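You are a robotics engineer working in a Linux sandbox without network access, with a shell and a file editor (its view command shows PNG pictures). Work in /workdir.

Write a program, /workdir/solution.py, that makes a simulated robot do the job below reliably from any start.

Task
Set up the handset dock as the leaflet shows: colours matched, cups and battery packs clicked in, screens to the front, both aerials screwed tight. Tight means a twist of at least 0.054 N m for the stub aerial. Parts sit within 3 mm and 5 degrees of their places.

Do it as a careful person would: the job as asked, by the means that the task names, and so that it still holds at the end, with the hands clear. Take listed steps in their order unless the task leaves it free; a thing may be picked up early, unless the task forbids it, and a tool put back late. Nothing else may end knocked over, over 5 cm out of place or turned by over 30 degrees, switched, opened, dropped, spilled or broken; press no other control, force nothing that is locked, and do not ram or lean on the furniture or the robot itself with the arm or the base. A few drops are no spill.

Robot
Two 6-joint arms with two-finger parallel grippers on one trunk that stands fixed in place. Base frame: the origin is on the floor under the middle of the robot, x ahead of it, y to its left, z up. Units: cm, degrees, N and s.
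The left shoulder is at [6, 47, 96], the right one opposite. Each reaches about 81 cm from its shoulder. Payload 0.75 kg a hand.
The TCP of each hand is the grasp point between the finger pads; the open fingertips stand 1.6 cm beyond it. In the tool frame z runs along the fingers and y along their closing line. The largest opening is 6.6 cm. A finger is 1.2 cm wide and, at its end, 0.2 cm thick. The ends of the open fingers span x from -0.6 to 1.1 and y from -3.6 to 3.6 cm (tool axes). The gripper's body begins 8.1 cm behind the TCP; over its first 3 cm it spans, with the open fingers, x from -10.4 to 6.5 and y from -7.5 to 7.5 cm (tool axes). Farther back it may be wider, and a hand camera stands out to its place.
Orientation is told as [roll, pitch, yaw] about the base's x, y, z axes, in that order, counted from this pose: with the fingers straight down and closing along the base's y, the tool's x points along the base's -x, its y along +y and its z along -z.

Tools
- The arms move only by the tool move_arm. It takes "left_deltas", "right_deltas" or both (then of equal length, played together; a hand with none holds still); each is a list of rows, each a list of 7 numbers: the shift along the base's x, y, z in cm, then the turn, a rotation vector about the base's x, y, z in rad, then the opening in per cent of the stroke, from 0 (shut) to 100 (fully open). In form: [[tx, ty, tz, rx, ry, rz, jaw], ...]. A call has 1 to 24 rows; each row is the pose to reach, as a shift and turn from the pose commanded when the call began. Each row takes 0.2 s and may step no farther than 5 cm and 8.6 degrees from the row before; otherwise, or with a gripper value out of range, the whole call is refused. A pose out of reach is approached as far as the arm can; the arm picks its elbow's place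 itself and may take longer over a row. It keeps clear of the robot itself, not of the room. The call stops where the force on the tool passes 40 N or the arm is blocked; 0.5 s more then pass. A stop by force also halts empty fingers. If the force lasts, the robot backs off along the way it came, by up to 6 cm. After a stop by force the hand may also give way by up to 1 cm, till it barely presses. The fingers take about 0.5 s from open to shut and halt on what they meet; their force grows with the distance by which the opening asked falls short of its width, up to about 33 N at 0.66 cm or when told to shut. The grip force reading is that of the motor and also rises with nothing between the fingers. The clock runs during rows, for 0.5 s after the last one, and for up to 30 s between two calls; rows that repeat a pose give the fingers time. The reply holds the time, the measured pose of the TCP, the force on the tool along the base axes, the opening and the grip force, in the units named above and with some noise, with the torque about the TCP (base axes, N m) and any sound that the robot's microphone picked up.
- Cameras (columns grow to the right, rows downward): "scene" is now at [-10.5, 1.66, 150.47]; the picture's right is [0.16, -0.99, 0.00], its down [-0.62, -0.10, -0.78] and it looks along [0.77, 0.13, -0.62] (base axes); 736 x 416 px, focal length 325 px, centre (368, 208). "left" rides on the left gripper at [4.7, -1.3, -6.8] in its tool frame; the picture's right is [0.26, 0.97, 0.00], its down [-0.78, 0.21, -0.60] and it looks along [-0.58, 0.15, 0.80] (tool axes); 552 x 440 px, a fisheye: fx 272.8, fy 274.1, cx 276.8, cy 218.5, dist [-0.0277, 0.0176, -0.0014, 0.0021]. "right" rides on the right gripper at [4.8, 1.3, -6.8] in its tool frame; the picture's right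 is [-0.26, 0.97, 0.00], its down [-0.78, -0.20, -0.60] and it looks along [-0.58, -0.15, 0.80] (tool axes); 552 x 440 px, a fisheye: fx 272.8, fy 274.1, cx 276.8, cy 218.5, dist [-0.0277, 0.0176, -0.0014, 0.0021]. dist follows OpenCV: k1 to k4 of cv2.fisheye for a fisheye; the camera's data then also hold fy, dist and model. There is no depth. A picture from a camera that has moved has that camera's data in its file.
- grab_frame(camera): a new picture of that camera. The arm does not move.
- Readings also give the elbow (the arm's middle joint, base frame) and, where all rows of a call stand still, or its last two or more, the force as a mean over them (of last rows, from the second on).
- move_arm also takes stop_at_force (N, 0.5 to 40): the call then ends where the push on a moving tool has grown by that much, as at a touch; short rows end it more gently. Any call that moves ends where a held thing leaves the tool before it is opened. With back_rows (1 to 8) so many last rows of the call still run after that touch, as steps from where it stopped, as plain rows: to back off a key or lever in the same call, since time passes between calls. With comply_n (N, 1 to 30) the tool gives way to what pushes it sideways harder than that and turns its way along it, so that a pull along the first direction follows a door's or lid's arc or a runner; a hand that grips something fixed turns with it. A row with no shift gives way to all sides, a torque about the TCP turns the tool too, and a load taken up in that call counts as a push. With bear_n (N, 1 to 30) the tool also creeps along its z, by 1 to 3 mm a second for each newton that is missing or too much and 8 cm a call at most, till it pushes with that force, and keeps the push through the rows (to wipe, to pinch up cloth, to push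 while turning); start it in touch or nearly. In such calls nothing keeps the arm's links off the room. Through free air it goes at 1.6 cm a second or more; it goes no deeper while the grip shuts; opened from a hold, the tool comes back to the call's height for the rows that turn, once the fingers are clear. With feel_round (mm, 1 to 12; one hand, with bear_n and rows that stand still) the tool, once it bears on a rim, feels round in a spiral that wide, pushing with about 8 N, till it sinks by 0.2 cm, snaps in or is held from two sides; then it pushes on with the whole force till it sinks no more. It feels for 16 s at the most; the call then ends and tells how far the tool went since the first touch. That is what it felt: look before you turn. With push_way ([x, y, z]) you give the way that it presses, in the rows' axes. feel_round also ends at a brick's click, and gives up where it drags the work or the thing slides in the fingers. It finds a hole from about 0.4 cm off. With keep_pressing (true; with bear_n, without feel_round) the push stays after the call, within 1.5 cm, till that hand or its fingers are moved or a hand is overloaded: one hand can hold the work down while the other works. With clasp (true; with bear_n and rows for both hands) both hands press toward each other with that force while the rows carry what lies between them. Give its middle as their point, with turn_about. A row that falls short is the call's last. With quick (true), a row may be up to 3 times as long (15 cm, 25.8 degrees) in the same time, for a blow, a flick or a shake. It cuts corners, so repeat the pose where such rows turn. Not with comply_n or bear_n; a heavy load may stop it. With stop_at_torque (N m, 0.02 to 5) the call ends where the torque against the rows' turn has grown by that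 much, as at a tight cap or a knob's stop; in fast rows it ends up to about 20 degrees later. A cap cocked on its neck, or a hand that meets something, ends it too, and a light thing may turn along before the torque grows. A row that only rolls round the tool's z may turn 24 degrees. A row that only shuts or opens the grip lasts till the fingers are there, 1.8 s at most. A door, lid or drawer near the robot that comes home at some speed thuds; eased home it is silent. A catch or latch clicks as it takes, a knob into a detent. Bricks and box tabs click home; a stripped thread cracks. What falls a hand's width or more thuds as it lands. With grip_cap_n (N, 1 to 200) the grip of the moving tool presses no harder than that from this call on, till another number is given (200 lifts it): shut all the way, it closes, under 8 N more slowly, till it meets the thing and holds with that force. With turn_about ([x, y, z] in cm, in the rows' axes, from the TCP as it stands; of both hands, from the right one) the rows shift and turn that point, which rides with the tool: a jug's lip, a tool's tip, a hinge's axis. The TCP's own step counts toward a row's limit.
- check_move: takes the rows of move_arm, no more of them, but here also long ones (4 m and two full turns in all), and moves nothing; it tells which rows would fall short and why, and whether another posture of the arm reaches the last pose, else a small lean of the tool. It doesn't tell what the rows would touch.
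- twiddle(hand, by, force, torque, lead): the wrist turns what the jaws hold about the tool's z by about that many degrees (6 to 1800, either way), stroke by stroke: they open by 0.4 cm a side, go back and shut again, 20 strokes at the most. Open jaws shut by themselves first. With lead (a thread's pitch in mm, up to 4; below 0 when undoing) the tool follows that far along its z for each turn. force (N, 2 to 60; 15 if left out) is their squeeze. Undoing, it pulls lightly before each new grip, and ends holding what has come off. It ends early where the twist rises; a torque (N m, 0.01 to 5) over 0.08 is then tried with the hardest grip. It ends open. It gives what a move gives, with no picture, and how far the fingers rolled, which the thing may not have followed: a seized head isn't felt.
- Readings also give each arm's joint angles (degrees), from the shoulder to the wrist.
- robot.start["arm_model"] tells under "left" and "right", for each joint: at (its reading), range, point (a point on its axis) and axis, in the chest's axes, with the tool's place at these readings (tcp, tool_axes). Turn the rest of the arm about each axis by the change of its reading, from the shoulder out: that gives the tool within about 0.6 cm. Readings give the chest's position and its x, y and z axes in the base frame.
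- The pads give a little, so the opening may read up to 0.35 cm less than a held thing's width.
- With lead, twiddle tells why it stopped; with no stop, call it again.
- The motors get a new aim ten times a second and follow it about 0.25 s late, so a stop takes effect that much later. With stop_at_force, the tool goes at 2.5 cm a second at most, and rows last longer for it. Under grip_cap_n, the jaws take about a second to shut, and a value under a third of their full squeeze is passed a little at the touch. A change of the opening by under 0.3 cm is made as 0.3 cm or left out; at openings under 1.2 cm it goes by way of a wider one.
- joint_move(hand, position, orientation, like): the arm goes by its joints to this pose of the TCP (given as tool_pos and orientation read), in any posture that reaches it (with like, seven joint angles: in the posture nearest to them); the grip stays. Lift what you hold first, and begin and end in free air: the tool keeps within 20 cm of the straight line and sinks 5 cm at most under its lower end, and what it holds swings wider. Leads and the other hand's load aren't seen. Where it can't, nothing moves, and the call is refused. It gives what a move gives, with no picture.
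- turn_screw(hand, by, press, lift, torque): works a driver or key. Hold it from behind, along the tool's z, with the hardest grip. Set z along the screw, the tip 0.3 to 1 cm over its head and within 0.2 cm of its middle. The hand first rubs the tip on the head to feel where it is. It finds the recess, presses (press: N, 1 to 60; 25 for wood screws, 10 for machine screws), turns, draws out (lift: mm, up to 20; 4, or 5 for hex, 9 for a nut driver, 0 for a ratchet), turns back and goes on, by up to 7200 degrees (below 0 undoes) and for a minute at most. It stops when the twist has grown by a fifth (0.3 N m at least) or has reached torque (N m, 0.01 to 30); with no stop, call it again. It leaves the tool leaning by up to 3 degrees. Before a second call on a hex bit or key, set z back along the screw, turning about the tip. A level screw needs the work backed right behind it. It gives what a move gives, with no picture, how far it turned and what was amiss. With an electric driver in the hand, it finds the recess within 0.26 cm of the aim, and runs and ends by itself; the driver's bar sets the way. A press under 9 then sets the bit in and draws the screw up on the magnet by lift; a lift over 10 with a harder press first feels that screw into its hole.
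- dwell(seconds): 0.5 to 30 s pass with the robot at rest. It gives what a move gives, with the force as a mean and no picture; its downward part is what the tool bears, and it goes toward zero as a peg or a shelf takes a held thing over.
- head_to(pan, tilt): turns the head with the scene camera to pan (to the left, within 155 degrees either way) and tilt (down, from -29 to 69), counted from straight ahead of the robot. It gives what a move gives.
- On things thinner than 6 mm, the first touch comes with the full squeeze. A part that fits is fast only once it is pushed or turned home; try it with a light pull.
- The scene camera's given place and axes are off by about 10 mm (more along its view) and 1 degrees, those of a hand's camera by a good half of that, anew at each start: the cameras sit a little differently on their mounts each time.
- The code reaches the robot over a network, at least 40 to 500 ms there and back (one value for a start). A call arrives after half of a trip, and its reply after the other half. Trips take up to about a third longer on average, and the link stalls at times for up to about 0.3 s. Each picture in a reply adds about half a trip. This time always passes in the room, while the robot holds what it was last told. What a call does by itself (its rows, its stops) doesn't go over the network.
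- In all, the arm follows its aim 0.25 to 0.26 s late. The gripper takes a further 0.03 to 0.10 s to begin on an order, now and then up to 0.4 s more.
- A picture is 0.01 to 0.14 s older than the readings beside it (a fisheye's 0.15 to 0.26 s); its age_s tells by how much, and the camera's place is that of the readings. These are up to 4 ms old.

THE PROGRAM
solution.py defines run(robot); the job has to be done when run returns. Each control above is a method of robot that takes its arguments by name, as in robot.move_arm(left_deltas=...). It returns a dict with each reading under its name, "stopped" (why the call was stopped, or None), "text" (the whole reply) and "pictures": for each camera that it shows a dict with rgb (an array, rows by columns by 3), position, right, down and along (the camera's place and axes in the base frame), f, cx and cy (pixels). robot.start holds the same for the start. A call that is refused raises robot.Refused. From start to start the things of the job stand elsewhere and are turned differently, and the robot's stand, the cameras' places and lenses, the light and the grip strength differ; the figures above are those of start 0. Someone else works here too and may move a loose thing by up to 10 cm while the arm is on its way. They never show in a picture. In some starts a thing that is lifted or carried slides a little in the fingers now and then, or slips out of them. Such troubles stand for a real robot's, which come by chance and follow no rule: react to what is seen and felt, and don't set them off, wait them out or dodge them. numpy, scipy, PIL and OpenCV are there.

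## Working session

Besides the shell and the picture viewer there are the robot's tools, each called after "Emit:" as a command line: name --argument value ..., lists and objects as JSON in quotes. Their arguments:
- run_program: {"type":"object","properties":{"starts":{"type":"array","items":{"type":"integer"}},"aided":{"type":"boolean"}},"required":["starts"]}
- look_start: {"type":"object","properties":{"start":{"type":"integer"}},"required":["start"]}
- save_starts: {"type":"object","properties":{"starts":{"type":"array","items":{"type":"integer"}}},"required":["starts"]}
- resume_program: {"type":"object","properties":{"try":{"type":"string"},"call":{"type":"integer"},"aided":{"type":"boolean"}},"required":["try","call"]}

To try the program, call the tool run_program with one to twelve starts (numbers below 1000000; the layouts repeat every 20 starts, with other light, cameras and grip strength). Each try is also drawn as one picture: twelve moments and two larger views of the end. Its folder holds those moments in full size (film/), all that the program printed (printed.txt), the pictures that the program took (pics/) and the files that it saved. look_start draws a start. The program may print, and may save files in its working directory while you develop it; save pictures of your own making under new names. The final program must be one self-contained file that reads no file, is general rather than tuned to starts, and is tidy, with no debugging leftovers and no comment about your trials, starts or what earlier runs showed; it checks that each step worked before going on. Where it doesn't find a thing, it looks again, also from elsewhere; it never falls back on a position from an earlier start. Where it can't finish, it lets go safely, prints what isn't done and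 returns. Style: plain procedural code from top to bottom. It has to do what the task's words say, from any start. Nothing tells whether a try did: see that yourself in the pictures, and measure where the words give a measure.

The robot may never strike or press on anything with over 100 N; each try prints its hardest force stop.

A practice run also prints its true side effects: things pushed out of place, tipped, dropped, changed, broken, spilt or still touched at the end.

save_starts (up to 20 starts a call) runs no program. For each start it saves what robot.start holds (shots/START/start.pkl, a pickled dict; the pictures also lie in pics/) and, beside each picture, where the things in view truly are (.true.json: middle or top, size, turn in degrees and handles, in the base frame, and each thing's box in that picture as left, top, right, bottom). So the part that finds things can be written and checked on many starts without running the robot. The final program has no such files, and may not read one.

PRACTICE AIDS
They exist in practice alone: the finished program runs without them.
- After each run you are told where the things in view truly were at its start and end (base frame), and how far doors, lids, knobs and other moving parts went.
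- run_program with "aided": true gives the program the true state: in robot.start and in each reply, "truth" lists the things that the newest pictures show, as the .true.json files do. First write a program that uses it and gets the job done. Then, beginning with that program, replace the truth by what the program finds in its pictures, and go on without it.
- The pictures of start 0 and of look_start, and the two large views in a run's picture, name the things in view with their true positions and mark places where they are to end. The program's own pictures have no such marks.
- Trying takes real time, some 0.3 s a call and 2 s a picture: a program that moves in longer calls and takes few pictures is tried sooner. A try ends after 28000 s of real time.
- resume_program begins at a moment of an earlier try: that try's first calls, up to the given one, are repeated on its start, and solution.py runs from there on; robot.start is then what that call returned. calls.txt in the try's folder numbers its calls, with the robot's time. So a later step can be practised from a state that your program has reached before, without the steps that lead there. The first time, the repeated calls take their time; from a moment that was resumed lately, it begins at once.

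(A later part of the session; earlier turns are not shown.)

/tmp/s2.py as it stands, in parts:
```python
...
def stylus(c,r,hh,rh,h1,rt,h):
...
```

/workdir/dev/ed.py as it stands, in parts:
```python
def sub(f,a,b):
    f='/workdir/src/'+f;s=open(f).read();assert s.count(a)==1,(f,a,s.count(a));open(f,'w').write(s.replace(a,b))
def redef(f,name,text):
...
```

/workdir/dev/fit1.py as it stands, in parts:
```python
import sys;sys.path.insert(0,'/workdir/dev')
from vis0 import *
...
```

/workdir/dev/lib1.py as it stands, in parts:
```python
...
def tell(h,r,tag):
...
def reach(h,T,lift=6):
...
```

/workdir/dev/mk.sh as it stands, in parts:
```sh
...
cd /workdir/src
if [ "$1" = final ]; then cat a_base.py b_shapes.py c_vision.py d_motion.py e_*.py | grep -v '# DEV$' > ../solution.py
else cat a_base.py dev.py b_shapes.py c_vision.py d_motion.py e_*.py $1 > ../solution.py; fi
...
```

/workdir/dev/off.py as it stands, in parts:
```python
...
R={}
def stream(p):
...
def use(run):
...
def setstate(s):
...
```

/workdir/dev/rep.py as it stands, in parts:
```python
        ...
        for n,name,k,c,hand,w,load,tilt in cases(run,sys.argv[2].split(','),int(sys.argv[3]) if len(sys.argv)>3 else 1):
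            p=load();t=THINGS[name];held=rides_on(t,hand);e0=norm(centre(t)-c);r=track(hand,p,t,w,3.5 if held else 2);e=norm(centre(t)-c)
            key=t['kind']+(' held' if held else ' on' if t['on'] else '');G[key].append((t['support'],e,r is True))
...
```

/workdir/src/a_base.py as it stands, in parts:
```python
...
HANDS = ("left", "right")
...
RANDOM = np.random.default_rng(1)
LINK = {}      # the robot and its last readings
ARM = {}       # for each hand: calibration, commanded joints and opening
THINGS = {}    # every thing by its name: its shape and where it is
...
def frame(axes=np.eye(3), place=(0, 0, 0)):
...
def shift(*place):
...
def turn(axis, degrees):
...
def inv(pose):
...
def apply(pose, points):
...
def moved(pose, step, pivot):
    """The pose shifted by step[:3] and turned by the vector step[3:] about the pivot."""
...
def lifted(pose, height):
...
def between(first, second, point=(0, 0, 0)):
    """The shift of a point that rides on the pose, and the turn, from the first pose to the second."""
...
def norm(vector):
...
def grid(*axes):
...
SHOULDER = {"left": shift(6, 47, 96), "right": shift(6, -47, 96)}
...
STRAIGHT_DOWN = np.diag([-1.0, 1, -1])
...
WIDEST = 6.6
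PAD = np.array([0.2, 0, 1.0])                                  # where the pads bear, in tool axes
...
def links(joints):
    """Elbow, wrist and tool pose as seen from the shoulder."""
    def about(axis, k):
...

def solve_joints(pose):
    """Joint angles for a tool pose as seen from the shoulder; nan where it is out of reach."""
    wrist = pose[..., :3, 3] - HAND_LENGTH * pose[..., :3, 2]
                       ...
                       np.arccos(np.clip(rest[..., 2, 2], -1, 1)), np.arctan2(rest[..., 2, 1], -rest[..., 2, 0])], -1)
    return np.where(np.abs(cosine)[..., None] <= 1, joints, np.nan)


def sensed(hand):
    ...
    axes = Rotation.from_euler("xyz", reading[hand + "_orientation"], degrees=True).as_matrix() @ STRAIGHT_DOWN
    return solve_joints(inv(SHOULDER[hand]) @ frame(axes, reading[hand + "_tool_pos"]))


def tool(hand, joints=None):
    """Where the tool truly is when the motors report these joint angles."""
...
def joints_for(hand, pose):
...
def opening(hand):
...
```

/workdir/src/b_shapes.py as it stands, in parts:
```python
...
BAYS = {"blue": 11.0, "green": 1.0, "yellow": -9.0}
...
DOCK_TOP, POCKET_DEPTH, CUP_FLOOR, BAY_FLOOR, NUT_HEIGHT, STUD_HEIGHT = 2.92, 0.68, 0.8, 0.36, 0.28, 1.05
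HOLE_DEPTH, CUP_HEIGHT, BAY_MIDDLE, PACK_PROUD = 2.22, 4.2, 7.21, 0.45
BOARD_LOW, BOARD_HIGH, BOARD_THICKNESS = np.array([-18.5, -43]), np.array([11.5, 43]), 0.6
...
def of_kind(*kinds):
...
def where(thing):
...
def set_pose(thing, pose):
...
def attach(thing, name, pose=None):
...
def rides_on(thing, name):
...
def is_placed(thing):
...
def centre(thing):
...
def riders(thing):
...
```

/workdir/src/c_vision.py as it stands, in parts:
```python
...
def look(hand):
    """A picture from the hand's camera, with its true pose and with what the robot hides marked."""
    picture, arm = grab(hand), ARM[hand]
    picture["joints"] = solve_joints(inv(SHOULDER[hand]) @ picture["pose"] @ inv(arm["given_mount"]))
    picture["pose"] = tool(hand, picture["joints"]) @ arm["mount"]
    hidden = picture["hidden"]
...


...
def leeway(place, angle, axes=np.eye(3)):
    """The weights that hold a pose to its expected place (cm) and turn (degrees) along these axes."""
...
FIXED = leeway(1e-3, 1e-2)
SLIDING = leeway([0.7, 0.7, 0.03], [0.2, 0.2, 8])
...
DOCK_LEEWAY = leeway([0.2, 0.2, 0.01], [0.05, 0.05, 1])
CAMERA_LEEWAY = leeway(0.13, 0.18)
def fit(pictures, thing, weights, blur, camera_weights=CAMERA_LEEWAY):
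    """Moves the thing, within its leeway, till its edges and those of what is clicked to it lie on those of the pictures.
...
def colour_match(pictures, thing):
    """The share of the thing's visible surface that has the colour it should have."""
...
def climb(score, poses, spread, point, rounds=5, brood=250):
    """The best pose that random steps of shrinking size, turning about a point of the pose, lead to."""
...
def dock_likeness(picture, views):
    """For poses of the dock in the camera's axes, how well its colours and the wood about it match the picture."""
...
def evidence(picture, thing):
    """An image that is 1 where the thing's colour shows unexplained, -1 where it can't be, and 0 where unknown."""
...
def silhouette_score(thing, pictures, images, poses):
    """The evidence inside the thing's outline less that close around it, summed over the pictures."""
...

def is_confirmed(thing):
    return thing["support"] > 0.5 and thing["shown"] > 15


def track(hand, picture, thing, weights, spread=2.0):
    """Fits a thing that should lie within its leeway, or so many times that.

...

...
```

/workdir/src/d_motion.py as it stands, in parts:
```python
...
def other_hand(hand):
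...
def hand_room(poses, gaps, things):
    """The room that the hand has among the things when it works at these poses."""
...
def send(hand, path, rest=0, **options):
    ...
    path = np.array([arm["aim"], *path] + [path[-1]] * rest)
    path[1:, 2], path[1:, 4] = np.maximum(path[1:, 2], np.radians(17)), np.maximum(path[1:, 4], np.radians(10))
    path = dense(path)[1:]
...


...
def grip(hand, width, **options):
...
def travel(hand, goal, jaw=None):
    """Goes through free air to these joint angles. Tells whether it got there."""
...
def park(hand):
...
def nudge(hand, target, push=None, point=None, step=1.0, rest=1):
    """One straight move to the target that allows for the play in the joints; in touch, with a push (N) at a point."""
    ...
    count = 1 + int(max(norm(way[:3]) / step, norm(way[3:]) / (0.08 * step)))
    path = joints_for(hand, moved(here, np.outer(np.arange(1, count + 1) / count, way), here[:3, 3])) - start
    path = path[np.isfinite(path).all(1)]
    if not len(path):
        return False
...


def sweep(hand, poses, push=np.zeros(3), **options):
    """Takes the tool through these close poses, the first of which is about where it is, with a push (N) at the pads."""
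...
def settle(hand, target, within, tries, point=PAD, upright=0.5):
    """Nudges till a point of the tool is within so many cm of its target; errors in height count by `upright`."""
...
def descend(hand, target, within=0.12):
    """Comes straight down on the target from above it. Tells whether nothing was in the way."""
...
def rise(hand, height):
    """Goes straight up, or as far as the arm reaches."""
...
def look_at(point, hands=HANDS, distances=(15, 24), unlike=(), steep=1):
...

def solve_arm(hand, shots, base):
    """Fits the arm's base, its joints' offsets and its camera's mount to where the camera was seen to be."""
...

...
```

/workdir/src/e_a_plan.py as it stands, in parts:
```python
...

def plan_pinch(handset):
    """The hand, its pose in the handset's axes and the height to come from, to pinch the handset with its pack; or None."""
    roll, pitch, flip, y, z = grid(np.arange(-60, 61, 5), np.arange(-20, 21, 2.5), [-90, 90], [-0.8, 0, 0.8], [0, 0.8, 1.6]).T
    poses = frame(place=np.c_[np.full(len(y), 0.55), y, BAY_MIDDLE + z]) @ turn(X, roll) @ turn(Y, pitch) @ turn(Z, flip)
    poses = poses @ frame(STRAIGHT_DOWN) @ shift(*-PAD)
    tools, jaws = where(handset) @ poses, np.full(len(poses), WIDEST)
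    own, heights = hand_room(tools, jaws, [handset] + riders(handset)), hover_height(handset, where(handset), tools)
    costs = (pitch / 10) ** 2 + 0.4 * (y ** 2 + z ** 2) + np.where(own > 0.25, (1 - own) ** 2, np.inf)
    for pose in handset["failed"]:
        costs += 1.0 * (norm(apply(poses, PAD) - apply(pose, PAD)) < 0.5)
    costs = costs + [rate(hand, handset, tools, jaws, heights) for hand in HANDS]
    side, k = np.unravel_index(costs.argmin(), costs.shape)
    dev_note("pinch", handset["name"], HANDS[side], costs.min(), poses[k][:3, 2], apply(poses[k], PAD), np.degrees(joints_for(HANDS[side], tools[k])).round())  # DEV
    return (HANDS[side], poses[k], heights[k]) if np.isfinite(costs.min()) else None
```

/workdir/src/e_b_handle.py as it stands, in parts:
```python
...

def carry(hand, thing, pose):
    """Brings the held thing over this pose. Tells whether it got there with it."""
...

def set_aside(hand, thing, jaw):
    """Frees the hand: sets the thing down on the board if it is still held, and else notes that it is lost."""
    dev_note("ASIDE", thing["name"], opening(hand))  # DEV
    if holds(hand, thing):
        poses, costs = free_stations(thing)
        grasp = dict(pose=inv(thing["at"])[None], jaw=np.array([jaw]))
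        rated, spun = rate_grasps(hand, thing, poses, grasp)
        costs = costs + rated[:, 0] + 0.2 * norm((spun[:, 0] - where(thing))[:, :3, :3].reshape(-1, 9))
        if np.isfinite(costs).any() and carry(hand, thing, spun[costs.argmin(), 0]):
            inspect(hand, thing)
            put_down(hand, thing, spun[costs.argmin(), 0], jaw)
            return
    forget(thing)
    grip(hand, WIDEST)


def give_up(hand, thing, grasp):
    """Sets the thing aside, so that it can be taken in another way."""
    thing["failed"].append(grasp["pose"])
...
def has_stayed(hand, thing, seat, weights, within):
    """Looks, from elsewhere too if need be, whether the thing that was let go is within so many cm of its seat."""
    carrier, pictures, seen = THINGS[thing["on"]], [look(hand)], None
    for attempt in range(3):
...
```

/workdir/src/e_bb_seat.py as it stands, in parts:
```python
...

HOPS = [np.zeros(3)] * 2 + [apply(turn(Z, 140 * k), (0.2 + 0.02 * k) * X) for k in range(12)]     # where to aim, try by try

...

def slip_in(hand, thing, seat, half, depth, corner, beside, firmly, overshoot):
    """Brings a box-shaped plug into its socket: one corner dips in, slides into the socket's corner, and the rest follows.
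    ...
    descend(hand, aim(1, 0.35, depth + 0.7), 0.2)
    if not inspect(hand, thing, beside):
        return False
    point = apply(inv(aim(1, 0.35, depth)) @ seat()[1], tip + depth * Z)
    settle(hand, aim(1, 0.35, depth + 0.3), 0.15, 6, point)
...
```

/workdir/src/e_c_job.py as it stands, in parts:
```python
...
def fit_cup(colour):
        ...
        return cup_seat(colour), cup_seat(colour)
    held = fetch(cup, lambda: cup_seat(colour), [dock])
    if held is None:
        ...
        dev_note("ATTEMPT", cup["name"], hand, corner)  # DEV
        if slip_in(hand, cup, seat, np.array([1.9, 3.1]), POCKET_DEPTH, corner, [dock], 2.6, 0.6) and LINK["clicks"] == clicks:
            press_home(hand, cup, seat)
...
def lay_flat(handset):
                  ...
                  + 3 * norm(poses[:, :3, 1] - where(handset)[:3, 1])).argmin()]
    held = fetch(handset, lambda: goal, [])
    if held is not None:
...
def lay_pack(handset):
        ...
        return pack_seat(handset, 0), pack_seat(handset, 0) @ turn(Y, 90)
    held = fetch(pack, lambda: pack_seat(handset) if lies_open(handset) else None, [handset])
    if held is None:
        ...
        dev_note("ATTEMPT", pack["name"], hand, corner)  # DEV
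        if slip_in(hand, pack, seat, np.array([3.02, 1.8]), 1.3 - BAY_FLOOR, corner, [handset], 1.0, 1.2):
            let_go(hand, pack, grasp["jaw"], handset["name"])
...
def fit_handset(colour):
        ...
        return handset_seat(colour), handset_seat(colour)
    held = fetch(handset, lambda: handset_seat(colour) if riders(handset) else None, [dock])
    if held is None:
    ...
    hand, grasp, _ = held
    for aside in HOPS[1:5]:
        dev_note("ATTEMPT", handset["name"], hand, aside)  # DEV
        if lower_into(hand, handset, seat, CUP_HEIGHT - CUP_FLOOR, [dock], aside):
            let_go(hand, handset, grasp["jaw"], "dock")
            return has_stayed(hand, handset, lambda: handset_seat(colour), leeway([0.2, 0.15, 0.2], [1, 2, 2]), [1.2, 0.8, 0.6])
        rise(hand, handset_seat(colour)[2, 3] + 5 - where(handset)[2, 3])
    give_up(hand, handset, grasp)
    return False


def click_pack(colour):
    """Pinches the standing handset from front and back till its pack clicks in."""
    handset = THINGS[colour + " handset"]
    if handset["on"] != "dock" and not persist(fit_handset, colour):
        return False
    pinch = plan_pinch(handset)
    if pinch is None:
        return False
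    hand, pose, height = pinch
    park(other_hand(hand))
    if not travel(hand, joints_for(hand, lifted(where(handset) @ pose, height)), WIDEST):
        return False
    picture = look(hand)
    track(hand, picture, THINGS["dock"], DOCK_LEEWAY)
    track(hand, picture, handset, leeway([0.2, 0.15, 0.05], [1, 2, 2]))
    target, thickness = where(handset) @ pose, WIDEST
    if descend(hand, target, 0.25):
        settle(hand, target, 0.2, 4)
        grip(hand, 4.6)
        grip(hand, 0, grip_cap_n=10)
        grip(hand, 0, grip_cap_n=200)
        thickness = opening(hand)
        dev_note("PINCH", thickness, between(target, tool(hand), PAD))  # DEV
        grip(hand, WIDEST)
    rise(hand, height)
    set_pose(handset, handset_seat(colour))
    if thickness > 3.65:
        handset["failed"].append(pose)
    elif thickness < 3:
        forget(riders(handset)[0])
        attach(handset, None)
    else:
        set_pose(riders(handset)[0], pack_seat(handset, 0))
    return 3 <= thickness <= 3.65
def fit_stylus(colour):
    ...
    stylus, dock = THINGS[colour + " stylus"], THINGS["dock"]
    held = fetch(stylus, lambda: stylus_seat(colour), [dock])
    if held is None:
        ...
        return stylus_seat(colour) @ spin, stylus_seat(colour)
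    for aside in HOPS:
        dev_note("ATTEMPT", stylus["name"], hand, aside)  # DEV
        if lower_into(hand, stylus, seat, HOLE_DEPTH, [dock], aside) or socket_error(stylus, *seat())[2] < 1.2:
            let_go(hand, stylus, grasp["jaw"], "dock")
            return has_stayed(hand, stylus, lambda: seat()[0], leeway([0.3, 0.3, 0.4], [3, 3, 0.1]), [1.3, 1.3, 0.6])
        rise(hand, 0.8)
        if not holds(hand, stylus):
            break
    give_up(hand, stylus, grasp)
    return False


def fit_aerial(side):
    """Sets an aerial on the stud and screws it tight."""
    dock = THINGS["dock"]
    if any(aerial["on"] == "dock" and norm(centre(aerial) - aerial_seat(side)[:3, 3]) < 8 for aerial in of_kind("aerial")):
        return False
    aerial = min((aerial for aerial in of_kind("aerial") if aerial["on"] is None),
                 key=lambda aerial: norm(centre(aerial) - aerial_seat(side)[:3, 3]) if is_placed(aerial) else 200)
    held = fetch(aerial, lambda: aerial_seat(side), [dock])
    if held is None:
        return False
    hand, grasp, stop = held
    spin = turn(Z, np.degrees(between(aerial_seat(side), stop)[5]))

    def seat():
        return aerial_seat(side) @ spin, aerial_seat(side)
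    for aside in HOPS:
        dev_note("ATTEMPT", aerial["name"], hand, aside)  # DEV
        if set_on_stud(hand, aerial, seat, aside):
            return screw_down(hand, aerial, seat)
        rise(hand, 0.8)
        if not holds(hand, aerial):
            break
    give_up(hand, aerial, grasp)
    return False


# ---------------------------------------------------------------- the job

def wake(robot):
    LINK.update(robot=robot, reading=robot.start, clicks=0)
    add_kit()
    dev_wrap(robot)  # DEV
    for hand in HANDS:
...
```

```bash
cd /workdir/dev && cat > /tmp/e1.py <<'EOF'
import sys,re; sys.path.insert(0,'/workdir/dev')
from ed import *
# --- kinematics
sub('a_base.py','''def solve_joints(pose):
    """Joint angles for a tool pose as seen from the shoulder; nan where it is out of reach."""''','''def solve_joints(pose, is_reached=False):
    """Joint angles for a tool pose as seen from the shoulder; nan where it is out of reach."""''')
sub('a_base.py','np.where(np.abs(cosine)[..., None] <= 1, joints, np.nan)','np.where((np.abs(cosine)[..., None] <= 1) | is_reached, joints, np.nan)')
sub('a_base.py','frame(axes, reading[hand + "_tool_pos"]))','frame(axes, reading[hand + "_tool_pos"]), True)')
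sub('c_vision.py','''    picture["joints"] = solve_joints(inv(SHOULDER[hand]) @ picture["pose"] @ inv(arm["given_mount"]))
''','''    picture.update(hand=hand, joints=solve_joints(inv(SHOULDER[hand]) @ picture["pose"] @ inv(arm["given_mount"]), True))
''')
sub('d_motion.py','np.radians(17))','np.radians(23))')
sub('d_motion.py','''    path = joints_for(hand, moved(here, np.outer(np.arange(1, count + 1) / count, way), here[:3, 3])) - start
    path = path[np.isfinite(path).all(1)]
''','''    path = joints_for(hand, moved(here, np.outer(np.arange(1, count + 1) / count, way), here[:3, 3]))
    path = path[path[:, 2] > min(np.radians(25), start[2])] - start
''')
# --- vision
redef('c_vision.py','track','''
def track(picture, thing, weights, spread=2.0):
    """Fits a thing that should lie within its leeway, or so many times that.

    Returns whether it was found there, or None if too little of it is in view to tell.
    A thing that isn't in the hand also corrects the arm's model for the posture of this, the hand's newest picture.
    """
    arm, expected, is_held, is_dock = ARM[picture["hand"]], where(thing), rides_on(thing, picture["hand"]), thing["name"] == "dock"

    def fit_from(pose, handicap):
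        set_pose(thing, pose)
        camera = fit([picture], thing, weights, 8, FIXED if is_held or "pinned" in picture else CAMERA_LEEWAY)[0]
        return thing["credit"] - handicap * thing["shown"], {key: thing[key] for key in ("at", "support", "shown")}, camera
    results = [fit_from(expected, 0)]
    if thing["shown"] <= 15:
        set_pose(thing, expected)
        return None
    if thing["support"] < 0.75:
        set_pose(thing, expected)
        poses = moved(expected, spread * RANDOM.multivariate_normal(np.zeros(6), np.linalg.inv(weights), 1500), centre(thing))
        if is_dock:
            poses[0] = climb(lambda poses: dock_likeness(picture, inv(picture["pose"]) @ poses), poses, [1, 1, 0, 0, 0, 0.05], np.zeros(3))[0]
        else:
            poses = poses[np.argsort(-silhouette_score(thing, [picture], [evidence(picture, thing)], poses))]
        results += [fit_from(pose, 0.2 if is_held else 0.05) for pose in poses[:4]]
    _, best, camera = max(results, key=lambda result: result[0])
    thing.update(best)
    if not is_confirmed(thing, 0.35 if is_held and best is results[0][1] else 0.5) or (
            not is_dock and thing["support"] < 0.8 and colour_match([picture], thing) < 0.5):
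        set_pose(thing, expected)
        return False
    if not is_held:
        arm["base"] = camera @ inv(links(picture["joints"] + arm["offset"])[2] @ arm["mount"])
        picture.update(pose=camera, pinned=True)
    return True
''')
redef('c_vision.py','is_confirmed','''
def is_confirmed(thing, least=0.5):
    return thing["support"] > least and thing["shown"] > 15


def is_refuted(thing):
    return thing["support"] < 0.35 and thing["shown"] > 15
''')
for f in ('e_b_handle.py','e_bb_seat.py','e_c_job.py'):
    p='/workdir/src/'+f;s=open(p).read();open(p,'w').write(s.replace('track(hand, ','track('))
sub('d_motion.py','''def solve_arm(''','''def relocate_dock():
    """Looks at the dock from afar, in case it has been moved. Tells whether it was seen."""
    pictures = []
    for _ in range(4):
        pictures += look_at(centre(THINGS["dock"]), HANDS, (28, 36), pictures)
        if pictures and track(pictures[-1], THINGS["dock"], leeway([2, 2, 0.01], [0.05, 0.05, 5])):
            dev_note("DOCK", between(np.eye(4), where(THINGS["dock"])))  # DEV
            return True
    return False


def solve_arm(''')
# --- handling
redef('e_b_handle.py','inspect','''
def inspect(hand, thing, host=None):
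    """Sees how the thing lies in the fingers, and where the thing lies that is to take it. Tells whether both are about as expected."""
    if not holds(hand, thing):
        return False
    picture = look(hand)
    if track(picture, thing, leeway([0.25, 0.08, 0.25], [1.5, 4, 1.5], tool(hand)[:3, :3]), 3.5) is False:
        return False
    if host is THINGS["dock"]:
        return track(picture, host, DOCK_LEEWAY) or not is_refuted(host)
    if host is not None and track(picture, host, SLIDING) is False:
        forget(host)
        return False
    return True
''')
redef('e_b_handle.py','set_aside','''
def set_aside(hand, thing, jaw):
    """Frees the hand: sets the thing down on the board if it is still held, and else notes that it is lost."""
    dev_note("ASIDE", thing["name"], opening(hand))  # DEV
    poses, costs = free_stations(thing)
    for fall in (0, 0.5, 1, 1.5):
        if holds(hand, thing) and len(poses):
            rated, spun = rate_grasps(hand, thing, lifted(poses, fall), dict(pose=inv(thing["at"])[None], jaw=np.array([jaw])))
            total = costs + rated[:, 0] + 0.2 * norm((spun[:, 0] - where(thing))[:, :3, :3].reshape(-1, 9))
            if np.isfinite(total).any() and carry(hand, thing, spun[total.argmin(), 0]):
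                inspect(hand, thing)
                put_down(hand, thing, spun[total.argmin(), 0], jaw)
                if fall:
                    forget(thing)
                return
    forget(thing)
    grip(hand, WIDEST)
''')
redef('e_b_handle.py','fetch','''
def fetch(thing, goal_of, host=None):
    """Brings a loose thing over its goal in the host. Returns the hand that holds it there, the grasp and the goal, or None."""
    for _ in range(12):
        if is_refuted(THINGS["dock"]) and not relocate_dock():
            return None
        if not all(other is None or is_placed(other) or find(other) for other in (thing, host)):
            return None
        goal = goal_of()
        move = None if goal is None else plan(thing, goal)
        if move is None:
            return None
        hand, grasp, start, stop, is_goal = move
        set_pose(thing, start)
        if not pick(hand, thing, grasp):
            continue
        if not carry(hand, thing, stop) or not inspect(hand, thing, host if is_goal else None):
            set_aside(hand, thing, grasp["jaw"])
        elif is_goal:
            return hand, grasp, stop
        else:
            put_down(hand, thing, stop, grasp["jaw"])
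    return None
''')
sub('e_b_handle.py','''        track(pictures[-1], carrier, DOCK_LEEWAY if carrier["kind"] == "fixture" else SLIDING)
''','''        track(pictures[-1], host, DOCK_LEEWAY if host["name"] == "dock" else SLIDING)
''')
sub('e_b_handle.py','carrier, pictures, seen','host, pictures, seen')
# --- seating
sub('e_bb_seat.py','''HOPS = [np.zeros(3)] * 2 + [apply(turn(Z, 140 * k), (0.2 + 0.02 * k) * X) for k in range(12)]     # where to aim, try by try''',
'''HOPS = [np.zeros(3)] * 3 + [apply(turn(Z, 140 * k), (0.2 + 0.02 * k) * X) for k in range(9)]     # where to aim, try by try''')
sub('e_bb_seat.py','corner, beside, firmly','corner, host, firmly')
sub('e_bb_seat.py','''    if not inspect(hand, thing, beside):
        return False
    point =''','''    if not inspect(hand, thing, host):
        return False
    point =''')
redef('e_bb_seat.py','lower_into','''
def over_seat(thing, seat, height, aside):
    """The tool pose that holds the thing so high over its seat and so far aside."""
    goal, socket = seat()
    return socket @ shift(*(height * Z + aside)) @ inv(socket) @ goal @ inv(thing["at"])


def sinks_to(hand, thing, seat, height, aside, forces):
    """Lowers the held thing with these pushes (N) in turn. Tells whether it came down to this height over its seat."""
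    for force in forces:
        nudge(hand, over_seat(thing, seat, height, aside), -force * Z, where(thing)[:3, 3])
        dev_seat(f"lower {height:.2f} {force}", hand, thing, seat)  # DEV
        if socket_error(thing, *seat())[2] < height + 0.3:
            return True
    return False


def pass_rim(hand, thing, seat, rim):
    """Lowers the held thing past a rim that is so high over its seat on the dock. Tells whether it got by.

    Where it comes down on the rim, the next try makes up for how far off it came, and later ones feel about.
    """
    allowance = np.zeros(3)
    for hop in HOPS:
        dev_note("ATTEMPT", thing["name"], hand, hop, allowance)  # DEV
        descend(hand, over_seat(thing, seat, rim + 0.6, hop + allowance), 0.2)
        if not inspect(hand, thing, THINGS["dock"]):
            return False
        settle(hand, over_seat(thing, seat, rim + 0.35, hop + allowance), 0.1, 6, thing["at"][:3, 3], 0.3)
        dev_seat("hover", hand, thing, seat)  # DEV
        if sinks_to(hand, thing, seat, rim - 0.48, hop + allowance, (0, 1.5, 2 if thing["is_rod"] else 4)):
            return True
        error = socket_error(thing, *seat())[:3]
        allowance = np.clip(allowance - (error - hop) * [0.7, 0.7, 0], -0.35, 0.35)
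        rise(hand, max(rim + 0.8 - error[2], 0.3))
    return False


def lower_into(hand, thing, seat, depth, inside=np.zeros(3)):
    """Lowers the held thing into a socket that is so deep, keeping so far aside once in. Tells whether it went down to the floor."""
    for _ in range(3):
        if not pass_rim(hand, thing, seat, depth):
            break
        if all(sinks_to(hand, thing, seat, height, inside, (0, 3, 7)) for height in np.linspace(depth - 0.5, 0, 2 + int(depth / 1.2))[1:]):
            return sinks_to(hand, thing, seat, 0, np.zeros(3), [4]) or holds(hand, thing)
        if thing["is_rod"] and socket_error(thing, *seat())[2] < depth - 1:
            return True
        rise(hand, depth + 0.8 - socket_error(thing, *seat())[2])
    return False
''')
redef('e_bb_seat.py','set_on_stud','''
def set_on_stud(hand, aerial, seat):
    """Lowers the held aerial on to its stud. Tells whether it has dropped into the thread."""
    for _ in range(3):
        if not pass_rim(hand, aerial, seat, STUD_HEIGHT - NUT_HEIGHT):
            break
        sinks_to(hand, aerial, seat, 0.3, socket_error(aerial, *seat())[:3] * [1, 1, 0], [1.5])
        if not inspect(hand, aerial, THINGS["dock"]):
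            break
        error = socket_error(aerial, *seat())
        dev_seat("ON", hand, aerial, seat)  # DEV
        if 0.2 < error[2] < 0.62 and norm(error[:2]) < 0.35:
            return True
        rise(hand, 1)
    return False
''')
redef('e_bb_seat.py','screw_down','''
def screw_down(hand, aerial, seat, held_at):
    """Turns the aerial that stands on its stud between the fingers, stroke by stroke, and lets go.

    Tells whether it is down on the stud's nut and its twist has stopped three strokes running.
    """
    home, height = seat()[1][:3, 3], socket_error(aerial, *seat())[2]
    start, width = (value[0] for value in free_arcs(hand, aerial, seat()[0], dict(pose=held_at[None])))
    start = (start + 180) % 360 - 180
    dev_note("arc", start, width)  # DEV

    def angle():
        return np.degrees(between(seat()[0] @ held_at, tool(hand))[5])

    def arc(last, drift=np.zeros(3)):
        shares = np.linspace(0, 1, 2 + int(abs(last - angle()) / 7))
        turns = turn(Z, angle() + shares * (last - angle()))
        return frame(place=np.outer(shares, drift)) @ lifted(seat()[0], THREAD_LENGTH) @ turns @ held_at

    stops, misses, turned = 0, 0, 0
    while stops < 3 and misses < 2 and turned < 2500:
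        grip(hand, 0, grip_cap_n=14 + 3 * stops)
        before, drift = angle(), np.clip(home - seat()[1][:3, 3], -0.6, 0.6) * [1, 1, 0]
        sweep(hand, arc(start - width, drift), -1.5 * Z, stop_at_torque=0.06 + 0.01 * stops)
        stops = stops + 1 if "torque" in (LINK["reading"]["stopped"] or "") else 0
        turned += max(before - angle(), 20)
        misses = misses + 1 if opening(hand) < 0.5 else 0
        dev_note("stroke", before, angle(), turned, stops, LINK["reading"][hand + "_moment"], opening(hand), drift)  # DEV
        grip(hand, STROKE_JAW)
        picture = dict(look(hand), pinned=True)
        track(picture, THINGS["dock"], DOCK_LEEWAY)
        set_pose(aerial, lifted(seat()[0], max(height - turned / 3600, 0)))
        track(picture, aerial, leeway([0.1, 0.1, 0.3], [2, 2, 0.1]))
        dev_seat("free", hand, aerial, seat)  # DEV
        stops *= socket_error(aerial, *seat())[2] < 0.25 and not misses
        misses += 2 * (is_refuted(THINGS["dock"]) and stops < 3)
        if stops < 3 and misses < 2:
            sweep(hand, arc(start), rest=1)
            settle(hand, arc(start)[-1], 0.2, 2)
    rise(hand, hover_height(aerial, where(aerial), tool(hand)))
    return stops == 3
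''')
sub('b_shapes.py','HOLE_DEPTH, CUP_HEIGHT, BAY_MIDDLE, PACK_PROUD = 2.22, 4.2, 7.21, 0.45','HOLE_DEPTH, CUP_HEIGHT, BAY_MIDDLE, PACK_PROUD, THREAD_LENGTH = 2.22, 4.2, 7.21, 0.45, 0.45')
# --- job
J='e_c_job.py'
sub(J,'lambda: cup_seat(colour), [dock])','lambda: cup_seat(colour), dock)')
sub(J,'corner, [dock], 2.6','corner, dock, 2.6')
sub(J,'lambda: goal, [])','lambda: goal)')
sub(J,'else None, [handset])','else None, handset)')
sub(J,'corner, [handset], 1.0','corner, handset, 1.0')
sub(J,'else None, [dock])','else None, dock)')
sub(J,'''    for aside in HOPS[1:5]:
        dev_note("ATTEMPT", handset["name"], hand, aside)  # DEV
        if lower_into(hand, handset, seat, CUP_HEIGHT - CUP_FLOOR, [dock], aside):
            let_go(hand, handset, grasp["jaw"], "dock")
            return has_stayed(hand, handset, lambda: handset_seat(colour), leeway([0.2, 0.15, 0.2], [1, 2, 2]), [1.2, 0.8, 0.6])
        rise(hand, handset_seat(colour)[2, 3] + 5 - where(handset)[2, 3])
    give_up(hand, handset, grasp)
    return False
''','''    if not lower_into(hand, handset, seat, CUP_HEIGHT - CUP_FLOOR, 0.15 * X):
        give_up(hand, handset, grasp)
        return False
    let_go(hand, handset, grasp["jaw"], "dock")
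    return has_stayed(hand, handset, lambda: handset_seat(colour), leeway([0.2, 0.15, 0.2], [1, 2, 2]), [1.2, 0.8, 0.6])
''')
sub(J,'lambda: stylus_seat(colour), [dock])','lambda: stylus_seat(colour), dock)')
sub(J,'''    for aside in HOPS:
        dev_note("ATTEMPT", stylus["name"], hand, aside)  # DEV
        if lower_into(hand, stylus, seat, HOLE_DEPTH, [dock], aside) or socket_error(stylus, *seat())[2] < 1.2:
            let_go(hand, stylus, grasp["jaw"], "dock")
            return has_stayed(hand, stylus, lambda: seat()[0], leeway([0.3, 0.3, 0.4], [3, 3, 0.1]), [1.3, 1.3, 0.6])
        rise(hand, 0.8)
        if not holds(hand, stylus):
            break
    give_up(hand, stylus, grasp)
    return False
''','''    if not lower_into(hand, stylus, seat, HOLE_DEPTH):
        give_up(hand, stylus, grasp)
        return False
    let_go(hand, stylus, grasp["jaw"], "dock")
    return has_stayed(hand, stylus, lambda: seat()[0], leeway([0.3, 0.3, 0.4], [3, 3, 0.1]), [1.3, 1.3, 0.6])
''')
redef(J,'fit_aerial','''
def fit_aerial(side):
    """Sets an aerial on the stud and screws it tight."""
    dock = THINGS["dock"]
    is_taken = any(aerial["on"] == "dock" and norm(centre(aerial) - aerial_seat(side)[:3, 3]) < 8 for aerial in of_kind("aerial"))
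    if is_taken or not relocate_dock():
        return False
    aerial = min((aerial for aerial in of_kind("aerial") if aerial["on"] is None),
                 key=lambda aerial: norm(centre(aerial) - aerial_seat(side)[:3, 3]) if is_placed(aerial) else 200)
    held = fetch(aerial, lambda: aerial_seat(side), dock)
    if held is None:
        return False
    hand, grasp, stop = held
    spin = turn(Z, np.degrees(between(aerial_seat(side), stop)[5]))

    def seat():
        return aerial_seat(side) @ spin, aerial_seat(side)
    if not set_on_stud(hand, aerial, seat):
        give_up(hand, aerial, grasp)
        return False
    held_at = inv(aerial["at"])
    attach(aerial, "dock")
    for _ in range(4):
        if screw_down(hand, aerial, seat, held_at):
            set_pose(aerial, seat()[0])
            return True
        relocate_dock()
        if not has_stayed(hand, aerial, lambda: lifted(seat()[0], THREAD_LENGTH / 2), leeway([0.2, 0.2, 0.3], [2, 2, 0.1]), [1, 1, 0.7]):
            break
        come_down(hand, dock, lambda: lifted(seat()[0], THREAD_LENGTH) @ held_at, hover_height(aerial, seat()[0], seat()[0] @ held_at), STROKE_JAW + 1)
    return False
''')
sub('e_b_handle.py','''def carry(''','''def come_down(hand, host, target, height, jaw):
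    """Brings the open hand from so far above down to the pose target(), which goes with the host. Tells whether it got there."""
    park(other_hand(hand))
    if not travel(hand, joints_for(hand, lifted(target(), height)), jaw):
        return False
    if track(look(hand), host, DOCK_LEEWAY) is False and is_refuted(host):
        return False
    if not descend(hand, target(), 0.25):
        return False
    settle(hand, target(), 0.2, 4)
    return True


def carry(''')
redef(J,'click_pack','''
def click_pack(colour):
    """Pinches the standing handset from front and back till its pack clicks in."""
    handset = THINGS[colour + " handset"]
    if handset["on"] != "dock" and not persist(fit_handset, colour):
        return False
    if is_refuted(THINGS["dock"]) and not relocate_dock():
        return False
    pinch = plan_pinch(handset)
    if pinch is None:
        return False
    hand, entry, pose, height = pinch
    thickness = WIDEST
    if come_down(hand, lambda: where(handset) @ entry, height, WIDEST):
        settle(hand, where(handset) @ pose, 0.2, 4)
        grip(hand, 4.6)
        grip(hand, 0, grip_cap_n=10)
        grip(hand, 0, grip_cap_n=200)
        thickness = opening(hand)
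        dev_note("PINCH", thickness, between(where(handset) @ pose, tool(hand), PAD))  # DEV
        grip(hand, 4.6)
        settle(hand, where(handset) @ entry, 0.5, 1)
        grip(hand, WIDEST)
    rise(hand, (where(handset) @ entry)[2, 3] + height - tool(hand)[2, 3])
    if thickness > 3.65:
        handset["failed"].append(pose)
    elif thickness < 3:
        forget(riders(handset)[0])
        attach(handset, None)
    else:
        set_pose(riders(handset)[0], pack_seat(handset, 0))
    return 3 <= thickness <= 3.65
''')
sub('e_b_handle.py','''def come_down(hand, host, target, height, jaw):
    """Brings the open hand from so far above down to the pose target(), which goes with the host.''','''def come_down(hand, target, height, jaw):
    """Brings the open hand from so far above down to the pose target(), which goes with the dock.''')
sub('e_b_handle.py','''    if track(look(hand), host, DOCK_LEEWAY) is False and is_refuted(host):
        return False
    if not descend(hand, target(), 0.25):
''','''    track(look(hand), THINGS["dock"], DOCK_LEEWAY)
    if is_refuted(THINGS["dock"]) or not descend(hand, target(), 0.25):
''')
sub(J,'''        come_down(hand, dock, lambda: lifted(seat()[0], THREAD_LENGTH) @ held_at, hover_height(aerial, seat()[0], seat()[0] @ held_at), STROKE_JAW + 1)
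''','''        height = hover_height(aerial, seat()[0], seat()[0] @ held_at)
        if not come_down(hand, lambda: lifted(seat()[0], THREAD_LENGTH) @ held_at, height, grasp["jaw"]):
            break
''')
redef('e_a_plan.py','plan_pinch','''
def plan_pinch(handset):
    """How to pinch the standing handset with its pack, or None.

    Returns the hand, its poses (in the handset's axes) to come down in and to pinch in, and the height to come from.
    Where the arm is too short for a square pinch, it comes down askew and the handset leans towards it in its cup.
    """
    leans = np.array([(0, pitch) for pitch in range(-20, 21, 5)] + [(lean, pitch) for lean in (4.5, 9) for pitch in (-3, 0, 3)])
    variant, roll, flip, y, z = grid(np.arange(len(leans)), np.arange(-60, 61, 5), [-90, 90], [-0.6, 0, 0.6], [0, 0.6, 1.2]).T
    lean, pitch = leans[variant.astype(int)].T
    poses = turn(Y, -lean) @ frame(place=np.c_[np.full(len(y), 0.55), y, BAY_MIDDLE + z]) @ turn(X, roll) @ turn(Y, pitch)
    poses = poses @ turn(Z, flip) @ frame(STRAIGHT_DOWN) @ shift(*-PAD)
    tools, jaws = where(handset) @ poses, np.full(len(poses), WIDEST)
    own, heights = hand_room(tools, jaws, [handset] + riders(handset)), hover_height(handset, where(handset), tools)
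    to_enter = 0.5 * (pitch / 20) ** 2 + np.where((own > 0.25) & (lean == 0), (1 - own) ** 2, np.inf)
    to_pinch = (pitch / 4) ** 2 + 0.5 * (lean / 9) ** 2 + y ** 2 + z ** 2
    for pose in handset["failed"]:
        to_pinch += 1.0 * (norm(apply(poses, PAD) - apply(pose, PAD)) < 0.4)
    to_enter, to_pinch = (np.reshape([cost + rate(hand, handset, tools, jaws, above) for hand in HANDS], (2, len(leans), -1))
                          for cost, above in ((to_enter, heights), (to_pinch, 0 * heights)))
    total = to_enter.min(1) + to_pinch.min(1)
    side, k = np.unravel_index(total.argmin(), total.shape)
    entry, pinch = (k + total.shape[1] * cost[side, :, k].argmin() for cost in (to_enter, to_pinch))
    dev_note("pinch", handset["name"], HANDS[side], total.min(), "entry", pitch[entry], "pinch", lean[pinch], pitch[pinch], "roll", roll[k], y[k], z[k], np.degrees(joints_for(HANDS[side], np.array([lifted(tools[entry], heights[entry]), tools[entry], tools[pinch]]))[:, 2]).round())  # DEV
    return (HANDS[side], poses[entry], poses[pinch], heights[entry]) if np.isfinite(total.min()) else None
''')
EOF
python3 /tmp/e1.py; sh mk.sh; sed -i 's/track(hand,p,/track(p,/' rep.py; cat > /tmp/v1.py <<'EOF'
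import sys,re,time;sys.path.insert(0,'/workdir/dev')
from off import *
for run in ('022_start20','022_start31','022_start25'):
    use(run);s=[x for x in stream(R['d']+'/steps.pkl') if x[1]==8][0][2];setstate(s)
    for hand in HANDS: ARM[hand]['base']=ARM[hand]['stand']
    for c in BAYS:
        h=THINGS[c+' handset'];h['failed']=[]
        for k in range(3 if c=='green' else 1):
            h['failed'].append(plan_pinch(h)[2])
    print(open('log.txt').read())
EOF
python3 /tmp/v1.py
```

```text
2145 solution.py
[0 1157s cpu1] pinch blue handset left 0.06 entry 0.0 pinch 0.0 0.0 roll -35.0 0.0 0.0 [51. 59. 59.]
[0 1157s cpu1] pinch green handset left 5.62 entry -20.0 pinch 9.0 -3.0 roll -20.0 0.6 1.2 [34. 46. 38.]
[0 1157s cpu2] pinch green handset left 6.62 entry -20.0 pinch 9.0 -3.0 roll -20.0 0.6 1.2 [34. 46. 38.]
[0 1157s cpu2] pinch green handset left 7.62 entry -20.0 pinch 9.0 -3.0 roll -20.0 0.6 1.2 [34. 46. 38.]
[0 1157s cpu2] pinch yellow handset right 0.13 entry 0.0 pinch 0.0 0.0 roll 55.0 0.0 0.0 [55. 59. 59.]

[0 1167s cpu3] pinch blue handset left 0.19 entry 0.0 pinch 0.0 0.0 roll -60.0 0.0 0.0 [53. 56. 56.]
[0 1167s cpu3] pinch green handset right 5.69 entry -20.0 pinch 9.0 -3.0 roll 20.0 -0.6 1.2 [34. 46. 37.]
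[0 1167s cpu3] pinch green handset right 6.69 entry -20.0 pinch 9.0 -3.0 roll 20.0 -0.6 1.2 [34. 46. 37.]
[0 1167s cpu3] pinch green handset right 7.69 entry -20.0 pinch 9.0 -3.0 roll 20.0 -0.6 1.2 [34. 46. 37.]
[0 1167s cpu4] pinch yellow handset right 0.07 entry 0.0 pinch 0.0 0.0 roll 40.0 0.0 0.0 [53. 60. 60.]

[0 891s cpu4] pinch blue handset left 0.0 entry 0.0 pinch 0.0 0.0 roll 0.0 0.0 0.0 [61. 71. 71.]
[0 891s cpu5] pinch green handset left 0.08 entry -5.0 pinch 0.0 0.0 roll -10.0 0.0 0.0 [51. 61. 55.]
[0 891s cpu5] pinch green handset left 0.17 entry -5.0 pinch 4.5 0.0 roll -10.0 0.0 0.0 [51. 61. 63.]
[0 891s cpu6] pinch green handset left 0.41 entry 0.0 pinch 0.0 0.0 roll -10.0 0.6 0.0 [46. 57. 57.]
[0 891s cpu6] pinch yellow handset right 0.04 entry 0.0 pinch 0.0 0.0 roll 30.0 0.0 0.0 [55. 63. 63.]
```

```bash
cd /workdir; ls; wc -l src/*.py; cat dev/mk.sh; ls runs | tail -20
```

```text
dev
keep
pics
runs
shots
solution.py
src
start0
summ.py
   160 src/a_base.py
   211 src/b_shapes.py
   448 src/c_vision.py
   406 src/d_motion.py
   116 src/dev.py
   165 src/e_a_plan.py
   210 src/e_b_handle.py
   173 src/e_bb_seat.py
   256 src/e_c_job.py
   139 src/x_2.py
   226 src/x_3.py
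    38 src/x_cups.py
    15 src/x_shots.py
    29 src/x_step.py
  2592 total
# usage: mk.sh [job file] ; "final" strips the DEV lines
cd /workdir/src
if [ "$1" = final ]; then cat a_base.py b_shapes.py c_vision.py d_motion.py e_*.py | grep -v '# DEV$' > ../solution.py
else cat a_base.py dev.py b_shapes.py c_vision.py d_motion.py e_*.py $1 > ../solution.py; fi
cd ..; python3 -c "import solution" && wc -l solution.py
013_start102
013_start107
013_start113
014_start0
014_start10
015_start3
016_start0
016_start10
017_start0
017_start10
018_start0
019_start0
020_start0
021_start2
022_start20
022_start21
022_start22
022_start25
022_start31
022_start33
```

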